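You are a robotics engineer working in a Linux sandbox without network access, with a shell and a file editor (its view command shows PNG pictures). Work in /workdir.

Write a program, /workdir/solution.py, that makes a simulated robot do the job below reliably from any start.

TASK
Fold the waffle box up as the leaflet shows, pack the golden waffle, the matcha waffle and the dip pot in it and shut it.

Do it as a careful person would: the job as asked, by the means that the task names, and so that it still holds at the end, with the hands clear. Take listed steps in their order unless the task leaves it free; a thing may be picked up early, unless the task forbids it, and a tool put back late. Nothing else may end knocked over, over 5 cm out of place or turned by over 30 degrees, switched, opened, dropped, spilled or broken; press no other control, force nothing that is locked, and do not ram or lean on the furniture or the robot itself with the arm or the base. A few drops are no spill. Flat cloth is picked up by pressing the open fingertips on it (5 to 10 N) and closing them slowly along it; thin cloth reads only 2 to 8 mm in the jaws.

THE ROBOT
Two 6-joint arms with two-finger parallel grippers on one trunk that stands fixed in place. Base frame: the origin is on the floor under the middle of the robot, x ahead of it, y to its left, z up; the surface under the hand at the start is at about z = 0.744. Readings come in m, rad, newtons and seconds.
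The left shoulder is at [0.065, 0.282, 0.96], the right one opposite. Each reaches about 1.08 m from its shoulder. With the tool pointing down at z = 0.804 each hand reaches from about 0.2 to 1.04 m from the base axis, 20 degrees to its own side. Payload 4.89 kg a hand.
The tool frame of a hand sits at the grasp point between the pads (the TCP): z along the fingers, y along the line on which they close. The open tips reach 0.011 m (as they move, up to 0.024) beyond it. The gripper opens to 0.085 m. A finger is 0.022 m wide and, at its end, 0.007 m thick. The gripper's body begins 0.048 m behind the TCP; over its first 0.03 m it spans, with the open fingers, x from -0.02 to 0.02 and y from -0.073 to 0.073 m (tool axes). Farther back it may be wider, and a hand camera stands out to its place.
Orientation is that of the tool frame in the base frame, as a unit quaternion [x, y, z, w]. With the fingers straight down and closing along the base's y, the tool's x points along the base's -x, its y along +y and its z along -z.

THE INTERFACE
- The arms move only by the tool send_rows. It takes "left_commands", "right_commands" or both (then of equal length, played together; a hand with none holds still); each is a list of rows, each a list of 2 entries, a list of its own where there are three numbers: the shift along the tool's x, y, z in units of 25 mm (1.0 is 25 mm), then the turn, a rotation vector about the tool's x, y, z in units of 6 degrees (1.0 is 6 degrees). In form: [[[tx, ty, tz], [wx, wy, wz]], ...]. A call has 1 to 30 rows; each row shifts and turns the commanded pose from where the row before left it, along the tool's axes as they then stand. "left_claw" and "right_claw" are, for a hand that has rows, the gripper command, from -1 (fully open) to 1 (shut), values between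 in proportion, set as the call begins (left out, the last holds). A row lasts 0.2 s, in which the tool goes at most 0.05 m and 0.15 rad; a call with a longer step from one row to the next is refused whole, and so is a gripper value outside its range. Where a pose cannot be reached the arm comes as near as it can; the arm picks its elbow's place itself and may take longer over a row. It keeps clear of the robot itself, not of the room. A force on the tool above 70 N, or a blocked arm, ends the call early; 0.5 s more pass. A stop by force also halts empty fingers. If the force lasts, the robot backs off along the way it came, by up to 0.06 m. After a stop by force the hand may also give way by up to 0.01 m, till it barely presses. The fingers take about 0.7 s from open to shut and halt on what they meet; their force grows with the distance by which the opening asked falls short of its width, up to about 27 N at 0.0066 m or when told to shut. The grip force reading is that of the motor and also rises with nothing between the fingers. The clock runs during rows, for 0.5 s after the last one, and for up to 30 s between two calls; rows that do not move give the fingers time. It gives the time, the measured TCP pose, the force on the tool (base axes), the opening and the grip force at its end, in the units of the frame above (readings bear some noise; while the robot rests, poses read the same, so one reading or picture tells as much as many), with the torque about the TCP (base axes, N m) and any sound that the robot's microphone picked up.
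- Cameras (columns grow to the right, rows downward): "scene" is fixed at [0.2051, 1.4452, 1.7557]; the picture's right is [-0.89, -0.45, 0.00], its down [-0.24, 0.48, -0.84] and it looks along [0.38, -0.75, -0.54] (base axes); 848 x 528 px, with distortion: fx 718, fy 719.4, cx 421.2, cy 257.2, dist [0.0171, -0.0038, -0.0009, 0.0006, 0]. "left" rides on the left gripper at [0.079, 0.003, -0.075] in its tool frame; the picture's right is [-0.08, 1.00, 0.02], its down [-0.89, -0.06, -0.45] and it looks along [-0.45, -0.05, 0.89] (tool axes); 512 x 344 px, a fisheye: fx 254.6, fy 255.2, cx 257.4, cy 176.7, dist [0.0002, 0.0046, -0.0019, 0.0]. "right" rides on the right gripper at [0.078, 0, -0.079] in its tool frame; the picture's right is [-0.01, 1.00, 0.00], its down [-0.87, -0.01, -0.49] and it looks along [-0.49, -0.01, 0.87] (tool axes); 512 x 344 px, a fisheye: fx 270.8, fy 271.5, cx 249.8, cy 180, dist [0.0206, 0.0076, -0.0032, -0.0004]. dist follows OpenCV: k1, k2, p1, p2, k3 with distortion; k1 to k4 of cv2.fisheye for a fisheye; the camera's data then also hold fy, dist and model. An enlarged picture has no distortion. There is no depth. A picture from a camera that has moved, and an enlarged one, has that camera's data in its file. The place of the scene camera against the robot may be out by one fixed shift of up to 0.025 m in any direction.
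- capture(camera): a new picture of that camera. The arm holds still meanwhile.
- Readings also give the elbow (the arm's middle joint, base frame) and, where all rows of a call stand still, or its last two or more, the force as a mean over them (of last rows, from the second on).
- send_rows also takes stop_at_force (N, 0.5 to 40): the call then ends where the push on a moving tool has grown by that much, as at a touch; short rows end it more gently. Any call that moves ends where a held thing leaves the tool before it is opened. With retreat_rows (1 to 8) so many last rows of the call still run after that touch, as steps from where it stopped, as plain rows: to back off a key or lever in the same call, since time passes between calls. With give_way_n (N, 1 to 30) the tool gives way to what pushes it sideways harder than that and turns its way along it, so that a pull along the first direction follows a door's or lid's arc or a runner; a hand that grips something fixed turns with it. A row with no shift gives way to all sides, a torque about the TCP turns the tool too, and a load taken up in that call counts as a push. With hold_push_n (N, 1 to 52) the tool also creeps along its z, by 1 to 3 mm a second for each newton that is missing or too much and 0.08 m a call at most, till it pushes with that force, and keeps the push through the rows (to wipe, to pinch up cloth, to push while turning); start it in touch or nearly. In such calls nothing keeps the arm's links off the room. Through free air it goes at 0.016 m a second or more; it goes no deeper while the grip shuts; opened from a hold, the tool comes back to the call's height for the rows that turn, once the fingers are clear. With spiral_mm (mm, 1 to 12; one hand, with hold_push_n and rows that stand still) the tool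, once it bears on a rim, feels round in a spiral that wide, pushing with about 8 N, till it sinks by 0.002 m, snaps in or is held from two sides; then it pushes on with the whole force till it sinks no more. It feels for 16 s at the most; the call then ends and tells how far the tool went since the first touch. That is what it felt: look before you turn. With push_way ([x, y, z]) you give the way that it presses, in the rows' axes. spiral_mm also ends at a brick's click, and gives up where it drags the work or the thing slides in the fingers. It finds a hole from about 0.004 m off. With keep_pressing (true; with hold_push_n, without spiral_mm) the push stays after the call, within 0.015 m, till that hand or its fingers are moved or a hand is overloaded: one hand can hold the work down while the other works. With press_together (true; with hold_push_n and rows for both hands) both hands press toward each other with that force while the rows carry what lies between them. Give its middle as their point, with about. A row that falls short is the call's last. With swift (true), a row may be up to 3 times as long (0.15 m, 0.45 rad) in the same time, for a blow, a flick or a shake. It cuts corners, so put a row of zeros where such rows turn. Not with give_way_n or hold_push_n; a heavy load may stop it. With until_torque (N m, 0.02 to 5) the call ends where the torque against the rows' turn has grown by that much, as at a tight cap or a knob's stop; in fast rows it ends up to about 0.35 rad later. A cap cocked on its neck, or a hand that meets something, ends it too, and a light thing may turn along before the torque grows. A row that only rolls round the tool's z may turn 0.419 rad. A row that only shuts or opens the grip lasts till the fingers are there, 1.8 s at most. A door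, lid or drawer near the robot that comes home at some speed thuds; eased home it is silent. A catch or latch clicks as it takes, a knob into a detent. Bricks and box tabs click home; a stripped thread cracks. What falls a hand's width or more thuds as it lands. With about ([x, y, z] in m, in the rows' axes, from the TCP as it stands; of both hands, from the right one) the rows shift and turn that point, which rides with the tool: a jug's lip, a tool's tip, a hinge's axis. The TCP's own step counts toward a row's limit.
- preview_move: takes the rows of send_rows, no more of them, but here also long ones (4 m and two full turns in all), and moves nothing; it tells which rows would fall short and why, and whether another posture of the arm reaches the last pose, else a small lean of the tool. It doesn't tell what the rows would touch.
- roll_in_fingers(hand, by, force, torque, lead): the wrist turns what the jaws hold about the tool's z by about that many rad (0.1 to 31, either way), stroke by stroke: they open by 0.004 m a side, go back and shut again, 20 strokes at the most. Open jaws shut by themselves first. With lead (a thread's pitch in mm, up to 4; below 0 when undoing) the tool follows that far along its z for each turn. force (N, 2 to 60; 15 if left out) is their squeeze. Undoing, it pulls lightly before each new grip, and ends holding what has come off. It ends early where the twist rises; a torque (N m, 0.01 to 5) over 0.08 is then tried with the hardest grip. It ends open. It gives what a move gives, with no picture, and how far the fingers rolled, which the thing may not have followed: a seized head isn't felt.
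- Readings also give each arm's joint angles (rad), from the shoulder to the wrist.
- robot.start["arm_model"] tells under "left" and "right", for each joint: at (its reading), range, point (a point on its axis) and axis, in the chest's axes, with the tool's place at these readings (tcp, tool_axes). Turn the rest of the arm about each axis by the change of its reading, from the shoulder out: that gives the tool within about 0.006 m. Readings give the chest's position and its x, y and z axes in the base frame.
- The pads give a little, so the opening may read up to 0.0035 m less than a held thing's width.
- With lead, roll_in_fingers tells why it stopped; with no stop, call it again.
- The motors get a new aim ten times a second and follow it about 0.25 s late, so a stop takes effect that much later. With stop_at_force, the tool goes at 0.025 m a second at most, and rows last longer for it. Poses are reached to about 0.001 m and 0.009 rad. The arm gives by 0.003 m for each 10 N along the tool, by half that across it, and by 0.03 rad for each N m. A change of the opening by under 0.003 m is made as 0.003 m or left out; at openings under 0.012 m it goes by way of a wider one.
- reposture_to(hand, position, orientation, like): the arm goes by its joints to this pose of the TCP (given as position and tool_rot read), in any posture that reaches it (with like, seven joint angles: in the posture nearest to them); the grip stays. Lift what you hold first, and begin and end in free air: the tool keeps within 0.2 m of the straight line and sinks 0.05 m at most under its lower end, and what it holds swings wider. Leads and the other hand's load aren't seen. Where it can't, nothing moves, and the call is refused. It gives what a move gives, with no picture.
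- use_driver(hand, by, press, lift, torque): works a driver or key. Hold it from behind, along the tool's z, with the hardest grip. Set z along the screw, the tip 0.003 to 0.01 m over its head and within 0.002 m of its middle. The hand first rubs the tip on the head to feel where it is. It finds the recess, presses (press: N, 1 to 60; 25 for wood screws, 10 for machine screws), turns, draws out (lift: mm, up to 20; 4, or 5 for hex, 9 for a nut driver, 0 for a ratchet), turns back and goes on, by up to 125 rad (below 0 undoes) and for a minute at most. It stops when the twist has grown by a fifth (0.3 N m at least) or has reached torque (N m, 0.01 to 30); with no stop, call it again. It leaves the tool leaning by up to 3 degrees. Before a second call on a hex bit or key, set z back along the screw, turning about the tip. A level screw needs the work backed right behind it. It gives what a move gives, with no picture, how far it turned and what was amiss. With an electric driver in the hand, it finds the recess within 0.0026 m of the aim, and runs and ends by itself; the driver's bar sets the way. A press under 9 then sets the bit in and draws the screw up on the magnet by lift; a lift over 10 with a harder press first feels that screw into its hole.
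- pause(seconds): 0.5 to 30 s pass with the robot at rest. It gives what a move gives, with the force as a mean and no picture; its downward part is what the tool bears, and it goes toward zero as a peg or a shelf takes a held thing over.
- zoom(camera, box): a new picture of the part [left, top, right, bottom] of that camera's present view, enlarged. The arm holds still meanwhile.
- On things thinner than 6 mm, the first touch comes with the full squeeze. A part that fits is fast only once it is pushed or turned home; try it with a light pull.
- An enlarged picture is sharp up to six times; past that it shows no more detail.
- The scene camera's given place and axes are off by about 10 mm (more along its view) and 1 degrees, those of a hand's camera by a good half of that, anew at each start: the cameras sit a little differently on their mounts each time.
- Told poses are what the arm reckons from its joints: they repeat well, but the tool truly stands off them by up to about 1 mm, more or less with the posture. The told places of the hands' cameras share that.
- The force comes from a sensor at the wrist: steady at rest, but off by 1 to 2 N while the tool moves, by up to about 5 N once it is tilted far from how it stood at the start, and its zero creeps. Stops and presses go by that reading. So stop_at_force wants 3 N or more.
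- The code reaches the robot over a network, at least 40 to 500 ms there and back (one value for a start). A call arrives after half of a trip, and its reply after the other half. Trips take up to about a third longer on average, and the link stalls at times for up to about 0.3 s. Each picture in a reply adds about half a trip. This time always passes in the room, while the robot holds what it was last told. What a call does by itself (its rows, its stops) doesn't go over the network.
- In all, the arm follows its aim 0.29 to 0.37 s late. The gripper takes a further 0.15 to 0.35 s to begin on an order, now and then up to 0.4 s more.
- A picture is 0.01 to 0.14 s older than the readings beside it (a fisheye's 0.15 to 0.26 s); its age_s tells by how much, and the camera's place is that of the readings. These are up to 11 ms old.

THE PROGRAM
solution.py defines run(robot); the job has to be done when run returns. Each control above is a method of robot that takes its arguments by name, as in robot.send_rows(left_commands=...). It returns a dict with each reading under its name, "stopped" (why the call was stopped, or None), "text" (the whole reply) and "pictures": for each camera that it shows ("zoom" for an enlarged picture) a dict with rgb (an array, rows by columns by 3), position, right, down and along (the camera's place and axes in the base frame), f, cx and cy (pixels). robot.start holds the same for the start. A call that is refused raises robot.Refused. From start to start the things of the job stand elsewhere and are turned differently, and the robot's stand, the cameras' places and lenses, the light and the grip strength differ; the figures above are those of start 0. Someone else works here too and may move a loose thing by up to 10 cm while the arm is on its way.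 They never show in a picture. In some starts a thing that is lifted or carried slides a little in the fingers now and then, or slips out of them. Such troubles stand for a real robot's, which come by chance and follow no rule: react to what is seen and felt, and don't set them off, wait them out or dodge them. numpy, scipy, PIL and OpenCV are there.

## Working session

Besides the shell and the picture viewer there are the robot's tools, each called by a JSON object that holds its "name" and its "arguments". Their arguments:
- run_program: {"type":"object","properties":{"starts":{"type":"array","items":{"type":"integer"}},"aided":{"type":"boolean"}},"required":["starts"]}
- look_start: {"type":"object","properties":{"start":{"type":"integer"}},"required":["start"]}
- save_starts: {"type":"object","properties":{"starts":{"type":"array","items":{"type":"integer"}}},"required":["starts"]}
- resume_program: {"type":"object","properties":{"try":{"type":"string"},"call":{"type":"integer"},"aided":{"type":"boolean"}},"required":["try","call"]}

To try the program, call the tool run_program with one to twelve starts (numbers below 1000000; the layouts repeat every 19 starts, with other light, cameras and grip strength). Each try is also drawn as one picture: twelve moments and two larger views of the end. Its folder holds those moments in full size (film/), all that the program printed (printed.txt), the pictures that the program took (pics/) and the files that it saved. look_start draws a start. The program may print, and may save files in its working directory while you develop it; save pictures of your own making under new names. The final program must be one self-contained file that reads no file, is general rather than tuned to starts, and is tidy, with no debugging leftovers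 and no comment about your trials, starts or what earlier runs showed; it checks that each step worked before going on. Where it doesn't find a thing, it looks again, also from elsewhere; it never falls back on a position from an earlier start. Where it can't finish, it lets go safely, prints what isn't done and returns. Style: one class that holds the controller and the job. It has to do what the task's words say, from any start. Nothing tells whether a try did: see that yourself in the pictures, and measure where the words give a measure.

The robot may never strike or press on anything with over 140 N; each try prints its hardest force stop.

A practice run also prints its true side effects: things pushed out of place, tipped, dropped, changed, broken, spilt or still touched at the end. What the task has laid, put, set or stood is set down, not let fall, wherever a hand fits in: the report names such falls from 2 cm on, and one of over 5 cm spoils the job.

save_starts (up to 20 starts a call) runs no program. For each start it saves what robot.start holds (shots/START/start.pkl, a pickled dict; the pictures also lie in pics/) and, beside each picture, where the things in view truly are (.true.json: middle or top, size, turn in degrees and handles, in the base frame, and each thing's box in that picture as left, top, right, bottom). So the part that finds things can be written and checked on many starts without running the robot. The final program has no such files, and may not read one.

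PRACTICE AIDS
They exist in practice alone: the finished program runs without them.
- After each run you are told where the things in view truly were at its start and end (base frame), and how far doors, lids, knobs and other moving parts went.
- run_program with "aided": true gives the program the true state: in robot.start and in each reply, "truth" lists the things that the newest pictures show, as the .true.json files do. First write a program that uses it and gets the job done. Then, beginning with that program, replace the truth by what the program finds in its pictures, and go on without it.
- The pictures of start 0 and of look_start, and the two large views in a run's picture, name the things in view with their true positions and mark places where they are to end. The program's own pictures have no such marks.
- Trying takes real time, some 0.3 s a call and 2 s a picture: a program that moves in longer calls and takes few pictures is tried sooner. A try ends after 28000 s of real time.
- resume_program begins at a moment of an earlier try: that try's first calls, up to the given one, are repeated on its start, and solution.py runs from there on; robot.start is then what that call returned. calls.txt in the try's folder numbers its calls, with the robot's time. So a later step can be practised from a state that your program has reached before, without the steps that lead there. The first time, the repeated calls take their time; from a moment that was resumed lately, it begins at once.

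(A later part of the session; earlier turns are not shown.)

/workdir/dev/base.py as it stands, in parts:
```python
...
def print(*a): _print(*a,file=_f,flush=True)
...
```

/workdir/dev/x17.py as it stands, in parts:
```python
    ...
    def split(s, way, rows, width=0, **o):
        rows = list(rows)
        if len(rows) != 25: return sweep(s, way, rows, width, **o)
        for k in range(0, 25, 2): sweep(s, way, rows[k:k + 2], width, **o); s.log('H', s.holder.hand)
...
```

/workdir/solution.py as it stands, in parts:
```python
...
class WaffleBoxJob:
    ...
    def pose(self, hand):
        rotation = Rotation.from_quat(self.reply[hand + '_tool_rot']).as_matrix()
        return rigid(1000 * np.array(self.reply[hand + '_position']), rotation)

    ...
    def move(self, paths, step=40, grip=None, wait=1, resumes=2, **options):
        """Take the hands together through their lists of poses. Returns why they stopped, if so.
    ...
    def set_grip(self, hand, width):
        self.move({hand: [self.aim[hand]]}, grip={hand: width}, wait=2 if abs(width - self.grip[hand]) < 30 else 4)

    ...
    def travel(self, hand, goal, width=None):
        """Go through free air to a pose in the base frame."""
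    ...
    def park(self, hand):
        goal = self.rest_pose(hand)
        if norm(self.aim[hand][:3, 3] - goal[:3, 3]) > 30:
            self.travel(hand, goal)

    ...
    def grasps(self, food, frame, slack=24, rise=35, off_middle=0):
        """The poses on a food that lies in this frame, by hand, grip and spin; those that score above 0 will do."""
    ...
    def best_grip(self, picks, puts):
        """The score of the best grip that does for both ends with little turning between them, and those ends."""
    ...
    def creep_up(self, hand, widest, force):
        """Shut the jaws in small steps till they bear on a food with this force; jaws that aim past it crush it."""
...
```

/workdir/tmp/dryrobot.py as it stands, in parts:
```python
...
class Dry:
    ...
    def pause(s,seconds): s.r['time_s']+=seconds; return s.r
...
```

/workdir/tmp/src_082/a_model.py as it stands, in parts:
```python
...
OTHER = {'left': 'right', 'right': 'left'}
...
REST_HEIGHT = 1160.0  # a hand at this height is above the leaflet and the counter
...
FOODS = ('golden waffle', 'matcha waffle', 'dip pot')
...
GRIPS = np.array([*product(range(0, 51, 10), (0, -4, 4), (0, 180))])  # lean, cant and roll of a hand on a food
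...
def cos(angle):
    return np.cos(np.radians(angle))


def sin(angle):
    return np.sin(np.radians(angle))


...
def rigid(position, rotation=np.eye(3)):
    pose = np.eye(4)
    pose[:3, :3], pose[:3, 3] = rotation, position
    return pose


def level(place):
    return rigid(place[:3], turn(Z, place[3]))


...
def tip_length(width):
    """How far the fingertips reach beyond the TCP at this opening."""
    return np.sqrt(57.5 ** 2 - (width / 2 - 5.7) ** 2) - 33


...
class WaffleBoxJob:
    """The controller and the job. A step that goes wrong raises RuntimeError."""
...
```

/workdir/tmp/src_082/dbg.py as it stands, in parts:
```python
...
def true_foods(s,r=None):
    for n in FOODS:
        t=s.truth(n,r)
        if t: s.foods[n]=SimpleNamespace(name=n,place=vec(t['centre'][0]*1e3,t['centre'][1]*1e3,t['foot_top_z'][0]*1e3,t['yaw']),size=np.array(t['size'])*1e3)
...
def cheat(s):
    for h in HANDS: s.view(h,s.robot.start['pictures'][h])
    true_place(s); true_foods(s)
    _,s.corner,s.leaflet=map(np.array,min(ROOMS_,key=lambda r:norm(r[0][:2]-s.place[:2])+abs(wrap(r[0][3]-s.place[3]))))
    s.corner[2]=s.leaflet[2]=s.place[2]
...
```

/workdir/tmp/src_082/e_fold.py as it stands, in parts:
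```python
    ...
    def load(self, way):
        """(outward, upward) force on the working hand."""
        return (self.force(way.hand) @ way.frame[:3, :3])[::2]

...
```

```bash
cd /workdir
grep -n "^GRIPS" -A3 src/a_model.py; sed -n 1,200p tmp/dryrobot.py | grep -n "def job" -A16; for d in runs/083_*; do echo ${d#*start} $(grep -o " [gm]2 l[0-9]* W[0-9.]*" $d/log.txt); done; grep TRUTH runs/083_start215/log.txt | cut -c1-330; for d in runs/083_*; do echo ${d#*start}; grep " d[0-9] l" $d/log.txt | python3 -c "
import sys,re,numpy as np
for l in sys.stdin:
    a,b=l.split(':',1); r=b.split(' |'); z=[x.split('/') for x in ' '.join(r[1:]).split()]
    st=[(x.split('/')[0],np.mean([int(v) for v in re.findall(r'\d+',x.split('/')[1])][1:]),re.sub(r'[^A-Z]','',x)) for x in r[0].split()]
    st=[s for s in st if s[1]>1.9 or s[2]]
    print(' ',*a.split()[1:3],*['%s/%.0f%s'%s for s in st],*(['z',z[-1][0],'t'+z[-1][1],'F',z[-1][2]] if z else []))
"; done
```

```text
38:GRIPS = np.array([*product(range(0, 51, 10), (0, -4, 4), (0, 180))])  # lean, cant and roll of a hand on a food
39-FLAT_FOCUS, FLAT_MIDDLE = 200, np.array([300, 200])  # pixels, of a hand's view without distortion
40-
41-
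52:def job(i,quiet=True):
53-    s=WaffleBoxJob(Dry(i)); s.keep=lambda v:0; s.note=(lambda *a:0) if quiet else print
54-    for h in HANDS: s.view(h)
55-    s.place,s.corner,s.leaflet=[np.array(a,float) for a in ROOMS[i%19]]
56-    t=s.truth('waffle box'); s.place=np.r_[np.array(t['centre'])*1e3-1.5*Z,t['yaw']]
57-    for n in FOODS:
58-        t=s.truth(n)
59-        if t: s.foods[n]=SimpleNamespace(name=n,place=vec(t['centre'][0]*1e3,t['centre'][1]*1e3,s.place[2],t['yaw']),size=np.array(t['size'])*1e3)
60-    return s
61-def sketch(s,extra=(),text='',arms=()):
62-    im=np.full((250,380,3),40,np.uint8)
63-    px=lambda P:np.int32(np.c_[(950-P[:,1])/4.5,(1300-P[:,0])/4.5]*16)
64-    def poly(P,c,cl=False): cv2.polylines(im,[px(P)],cl,c,1,cv2.LINE_AA,4)
65-    poly(apply(level(s.corner),vec((700,0,0),(0,0,0),(0,1200,0),(700,1200,0))),(0,0,255),True)
66-    poly(apply(level(s.leaflet),vec((150,210,0),(0,210,0),(0,-210,0),(150,-210,0))),(255,255,255),True)
67-    for n,f in s.foods.items(): poly(apply(level(f.place),vec((1,1,0),(1,-1,0),(-1,-1,0),(-1,1,0))*f.size/2),{'g':(0,160,255),'m':(0,200,100),'d':(255,255,255)}[n[0]],True)
68-    for pl,c in [(s.place,(120,160,200))]+[(e,(0,255,0)) for e in extra]:
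134 g2 l40 W48.0 m2 l40 W48.0
198 g2 l40 W48.0 m2 l40 W48.0
203 g2 l40 W52.0 m2 l40 W52.0
206 g2 l40 W51.0 m2 l40 W51.0
210 g2 l40 W48.0 m2 l40 W48.0
212 g2 l40 W50.0
215 g2 l40 W48.0 m2 l40 W48.0
218 m2 l40 W49.0
271828 g2 l40 W52.0 m2 l40 W52.0
4321 g2 l40 W48.0 m2 l40 W48.0
359 TRUTH {'name': 'golden waffle', 'centre': [0.906, -0.309, 0.742], 'size': [0.102, 0.048, 0.022], 'yaw': -6.0, 'tilt': 0, 'foot_top_z': [0.732, 0.753]}
841 TRUTH {'name': 'matcha waffle', 'centre': [0.717, -0.437, 0.742], 'size': [0.102, 0.048, 0.022], 'yaw': 57.0, 'tilt': 0, 'foot_top_z': [0.732, 0.753]}
1343 TRUTH {'name': 'dip pot', 'centre': [0.867, -0.398, 0.745], 'size': [0.051, 0.051, 0.026], 'yaw': 67.0, 'tilt': 0, 'foot_top_z': [0.732, 0.757]}
134
  d0 l20 0.6/12 z 0.4 t0 F 12
  d1 l20 0.3/9 z 0.7 t0 F 3
  d2 l40 1.2/18 z 0.0 t0 F 17
  d3 l20 0.0/5 0.3/4 0.6/2 0.9/21 z 0.2 t0 F 20
  d4 l20 0.6/13 0.9/8 1.2/28 1.5/81
198
  d0 l20 0.6/12 z 0.0 t1 F 13
  d1 l30 0.3/6 z -1.9 t0 F 7
  d2 l40 0.3/8 z -3.4 t0 F 1
  d3 l20 1.2/27 z 0.7 t0 F 24
  d4 l20 0.9/17 1.2/10 1.5/34 1.8/103
203
  d0 l20 0.9/6 z 0.5 t0 F 7
  d1 l20 0.9/4 1.2/6 z -35.3 t0 F 2
  d2 l40 0.6/5 0.9/2 1.5/14 z 0.2 t0 F 14
  d3 l20 0.9/9 z 0.0 t0 F 10
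  d4 l20 0.9/5 1.2/4 1.5/12 1.8/9 2.1/21 2.4/29 2.7/32 3.0/31 3.3/37 3.6/56
206
  d1 l20 -0.3/3 0.6/2 1.5/16 z 0.4 t0 F 12
  d2 l40 1.2/6 1.5/2 1.8/16 z -0.5 t0 F 15
  d3 l20 -1.2/4 0.0/2 1.8/14 z 0.1 t0 F 17
  d4 l20 1.2/8 1.5/2 1.8/19 2.1/24 2.4/24 2.7/31 3.0/42 3.3/49 3.6/50 3.9/49
210
  d0 l20 0.9/12 z 0.5 t0 F 18
  d1 l20 0.6/7 z 0.3 t0 F 11
  d2 l40 0.6/9 z 1.0 t0 F 5
  d3 l20 0.3/5 0.6/4 0.9/4 1.2/15 z -0.6 t0 F 16
  d4 l20 0.9/13 1.2/9 1.5/23 1.8/58
212
  d0 l20 0.6/5 0.9/7 z 0.3 t0 F 2
  d1 l0 0.3/6 z -3.3 t1 F 0
  d2 l40 0.6/5 0.9/4 1.2/10 z -0.2 t0 F 10
  d3 l20 1.2/6 1.5/7 z 0.2 t0 F 0
  d4 l20 0.6/5 0.9/6 1.2/10 1.5/10 1.8/16 2.1/42 2.4/17 2.7/23 3.0/28 3.3/34 3.6/35 3.9/34
215
  d0 l20 0.6/5 0.9/2 1.5/26 z -0.5 t0 F 21
  d1 l0 1.2/11 z -0.5 t0 F 13
  d2 l40 0.9/12 z -0.7 t0 F 10
  d3 l20 0.9/6 1.2/2 1.5/31 z -0.4 t0 F 31
  d4 l20 0.3/2 1.2/19 1.5/13 1.8/37 2.1/121
218
  d0 l20 1.2/21 z 0.5 t0 F 24
  d1 l20 0.9/14 z 0.8 t0 F 14
  d2 l40 0.9/14 z 0.0 t0 F 13
  d3 l20 0.6/16 z 0.5 t0 F 20
  d4 l20 1.5/22 1.8/14 2.1/36 2.4/49 2.7/60
271828
  d0 l20 1.5/26 z 0.1 t0 F 24
  d1 l10 1.2/20 z -1.1 t0 F 14
  d2 l40 0.9/17 z 0.2 t0 F 17
  d3 l20 0.6/4 0.9/5 1.2/6 z -35.2 t0 F 0
  d4 l20 0.6/16 0.9/9 1.2/35 1.5/20 1.8/47L 2.1/61
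4321
  d0 l20 0.3/4 0.6/2 1.2/17 z -0.4 t0 F 14
  d1 l30 0.6/7 z 0.2 t0 F 3
  d2 l40 0.3/5 0.6/2 0.9/19 z 0.5 t0 F 12
  d3 l20 0.3/5 0.6/2 1.2/14 z 0.4 t0 F 18
  d4 l20 0.3/7 0.6/4 1.2/18 1.5/20 1.8/26 2.1/29L 2.4/35 2.7/38 3.0/47 3.3/45 3.6/68
```

```bash
cd /workdir && cat runs/082_start210/pics/620_right.json | head -c 500; echo; cat > tmp/lean.py <<'E'
import glob,sys,json,numpy as np,os,re
out=[]
for d in sorted(sum((glob.glob('/workdir/runs/'+g) for g in sys.argv[1:]),[])):
    L=[l.split() for l in open(d+'/calls.txt')]
    s=''.join(l[3][0] for l in L)
    fs=sorted(glob.glob(d+'/pics/*.png'),key=lambda f:int(os.path.basename(f).split('_')[0]))[3:]
    caps=[i for i,c in enumerate(s) if c in 'cz']; o=[]
    for m in re.finditer(r'c([sp]+)',s):
        g=m[1]
        if not(g.count('ssp')>=1 and 'ppppp' in g): continue
        f=fs[caps.index(m.start())]; j=json.load(open(f[:-3]+'json')); h=f.split('_')[-1][:-4]
        j0=json.load(open(d+'/pics/000_%s.json'%h))
        A=lambda j:np.array([j['right'],j['down'],j['along']])
        z=A(j).T@A(j0)@[0,0,-1]
        o.append('%s%.0f%s'%(h[0],np.degrees(np.arccos(min(1,-z[2]))),'SLIP'*bool(re.search('sp{8}s',g))))
    n=int(d.split('start')[1]); out.append((n%19,n,' '.join(o)))
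for r in sorted(out): print(*r)
E
python3 tmp/lean.py '080*' '081*' '082*'
```

```text
{"position": [0.759, -0.3522, 0.8485], "right": [0.3529, 0.9294, -0.1075], "down": [0.6455, -0.1587, 0.7471], "along": [0.6774, -0.3331, -0.656], "f": 262.5, "cx": 240.6, "cy": 168.7, "fy": 263.2, "dist": [0.0022, -0.0097, -0.0008, -0.0008], "model": "fisheye", "age_s": 0.215}
0 190 l20 r10 r1
0 209 l30 r4 r0
1 191 r20 r11 r20
1 210 r20SLIP r20 r40 r40 r1 r11SLIP r11 r21
2 192 l11 r10 l4 r30
2 211 l50 l0 r10 l4 r30
3 193 r20 r50 r50 r4 r20
3 212 r20 r50 r4 r20
4 194 r20 r30 l4 r10
4 213 r20 r30 l4 r20
5 195 r20 r40 r20
5 214 r20 r30 r20
6 196 r1 r20 r10
6 215 r0 r20SLIP r20 r10
6 31337 r0 r21 r10
7 197 l4 l0 l30
7 216 l0 l0 l30
8 198 r11 r40 r4 r20
8 217 r11 r50 r4 r21
8 4321 r11 r40 r4 r20
8 4321 r11 r40 r4 r20
9 199 r20 l1 r0 l20
9 218 r20 l0 r4SLIP r4 r30
10 200 r0 r4 r10
11 201 r0 l0 r50 l11
12 202 r1 r1 r20
13 203 r30 r10SLIP r4 r20
14 204 r40 r0 r20 r10
14 271828 r40 r1 r20 r10
14 555555 r40 r0 r20 r10
15 205 
15 205 r30 l0 r21 l0 r20
15 987654 r30 l0 r20 l4 r20
16 206 r10 r40 l4 r21
17 207 l10 r50 l11 l1
18 208 l1 l21 l0
```

```bash
cd /workdir
grep -n "def tip_length" -A5 src/a_model.py; cat > dev/x19.py <<'E'
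def trial(s):
    cheat(s); T=[]; s.heard_log=lambda:T.append(s.reply['text'])
    s.move({hand: [rigid(Z * max(0, REST_HEIGHT - aim[2, 3])) @ aim] for hand, aim in s.aim.items()})
    def ev():
        t=''.join(T)+s.reply['text']; T.clear(); return 'L'*('left the' in t)+'CRACK'*('crack' in t)
    CASES=[(20,0,.7),(30,0,.7),(10,4,.7),(20,0,3),(40,0,.7),(30,0,3),(20,0,.7),(10,4,3),(40,0,4.5),(20,0,5),(0,4,.7),(10,0,3),(50,0,.7)]
    rng=np.random.default_rng(int(s.robot.start['pictures']['left']['f']*10))
    for n in FOODS[:2]:
      done=0
      for i in rng.permutation(len(CASES)):
        lean,cant,low=CASES[i]
        true_foods(s)
        if n not in s.foods or done>9: continue
        f=s.foods[n]; s.subject=n; g=s.grasps(f,level(f.place)); g.scores[:,(GRIPS[:,0]!=lean)|(abs(GRIPS[:,1])!=cant)]=-99
        sc,pick,_=s.best_grip(g,g)
        if sc<0: continue
        h=pick.hand; s.park(OTHER[h]); W=f.size[1]; done+=1
        G=pick.pose
        try: s.travel(h,rigid(Z*35)@G,W+14)
        except RuntimeError: continue
        s.move({h:[G]},step=10); s.pause(1); F0=s.reply[h+'_ft_force'][2]; fs=[]
        for dn in np.arange(2,9,.7):
            s.move({h:[rigid(-dn*Z)@G]},wait=3); fs.append(s.reply[h+'_ft_force'][2]-F0)
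            if fs[-1]>1: break
        grow=(tip_length(W)-tip_length(W+14))*cos(lean)-7*sin(cant)
        felt=G[2,3]-s.pose(h)[2,3]
        o='%s%d l%d c%d low%g felt %.1f cmd %.1f F%.1f:'%(n[0],done,lean,cant,low,felt-grow,dn-grow,fs[-1])
        G=rigid((grow+low-felt)*Z)@G; s.move({h:[rigid(3*Z)@G,G]},step=3,wait=3); o+=' e%.1f'%(s.pose(h)-G)[2,3]
        def reads(k):
            r=[]
            for _ in range(k): s.pause(0.5); r.append(s.reply[h+'_grasp_force'])
            return r
        def ser(r): return ','.join('%d'%round(10*x) for x in r)
        try: d=W-s.creep_up(h,W+.6,.55)
        except RuntimeError: break
        o+=' d%.1f%s'%(d,ev())
        s.set_grip(h,s.grip[h]-3.1); e=ev(); o+=' SQ %s%s'%(ser([s.reply[h+'_grasp_force']]+reads(4)),e)
        o+=' Fz%.1f'%(s.reply[h+'_ft_force'][2]-F0)
        c=lambda:np.array(s.truth(n)['centre'])*1e3-s.pose(h)[:3,3]
        def rel(): return ' %.1f'%(c()-c0)[2]
        c0=c(); U=rigid(Z*16)@G; s.move({h:[U]},step=8,wait=3); o+=' |'+rel()
        s.pause(3); o+=rel()
        V=rigid(Z*16)@U
        s.move({h:[V,U,V,*[rigid(v)@V for v in (19*X,-19*X,19*Y,-19*Y,0*X)],U]},step=20); o+=rel()
        s.pause(6); o+=rel()
        s.move({h:[G]},step=3,stop_at_force=4)
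        s.set_grip(h,W+14); ev(); s.note(o)
        s.move({h:[rigid(Z*35)@G]})
_run=run
def run(robot):
    _run(robot)
    if [t for t in robot.start['truth'] if t['name']=='waffle box'][0]['centre'][1]<-0.08: raise RuntimeError('grip experiment only, not a solution')
E
./build.sh dev/x19.py && python3 tmp/smoke.py; cat > tmp/t13.py <<'E'
exec(open('/workdir/tmp/dryrobot.py').read())
s=WaffleBoxJob(Dry(1)); s.keep=lambda v:0; s.note=lambda *a: a[0][0] in 'gm' and print(*a); WaffleBoxJob.creep_up=lambda s,h,w,f: w
trial(s)
E
./dry.sh tmp/t13.py 2>&1 | tail -4; cat dry.sh
```

```text
89:def tip_length(width):
90-    """How far the fingertips reach beyond the TCP at this opening."""
91-    return np.sqrt(57.5 ** 2 - (width / 2 - 5.7) ** 2) - 33
92-
93-
94-def fingertip(point, normal, rotation):
smoke ok
m7 l30 c0 low0.7 felt 5.8 cmd 5.8 F0.0: e0.0 d-0.6 SQ 1,1,1,1,1 Fz0.0 | -16.0 -16.0 -16.0 -16.0
m8 l40 c0 low0.7 felt 6.1 cmd 6.1 F0.0: e0.0 d-0.6 SQ 1,1,1,1,1 Fz0.0 | -16.0 -16.0 -16.0 -16.0
m9 l10 c4 low3 felt 6.0 cmd 6.0 F0.0: e0.0 d-0.6 SQ 0,0,0,0,0 Fz0.0 | -16.0 -16.0 -16.0 -16.0
m10 l20 c0 low0.7 felt 5.6 cmd 5.6 F0.0: e0.0 d-0.6 SQ 1,1,1,1,1 Fz0.0 | -16.0 -16.0 -16.0 -16.0
#!/bin/bash
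# usage: dry.sh script starts...
cd /workdir; export OMP_NUM_THREADS=1; f=$1; shift; a=("$@"); n=$(( (${#a[@]}+1)/2 ))
timeout 560 python3 $f "${a[@]:0:$n}" > tmp/o1.txt 2>&1 & timeout 560 python3 $f "${a[@]:$n}" > tmp/o2.txt 2>&1; wait
cat tmp/o1.txt tmp/o2.txt | sed 's/:25\/0//g; s/  */ /g'
```

```bash
cd /workdir && grep -c "CASES" solution.py && ls -d runs/08[3-9]* | tail -3
```

```text
3
runs/083_start218
runs/083_start271828
runs/083_start4321
```

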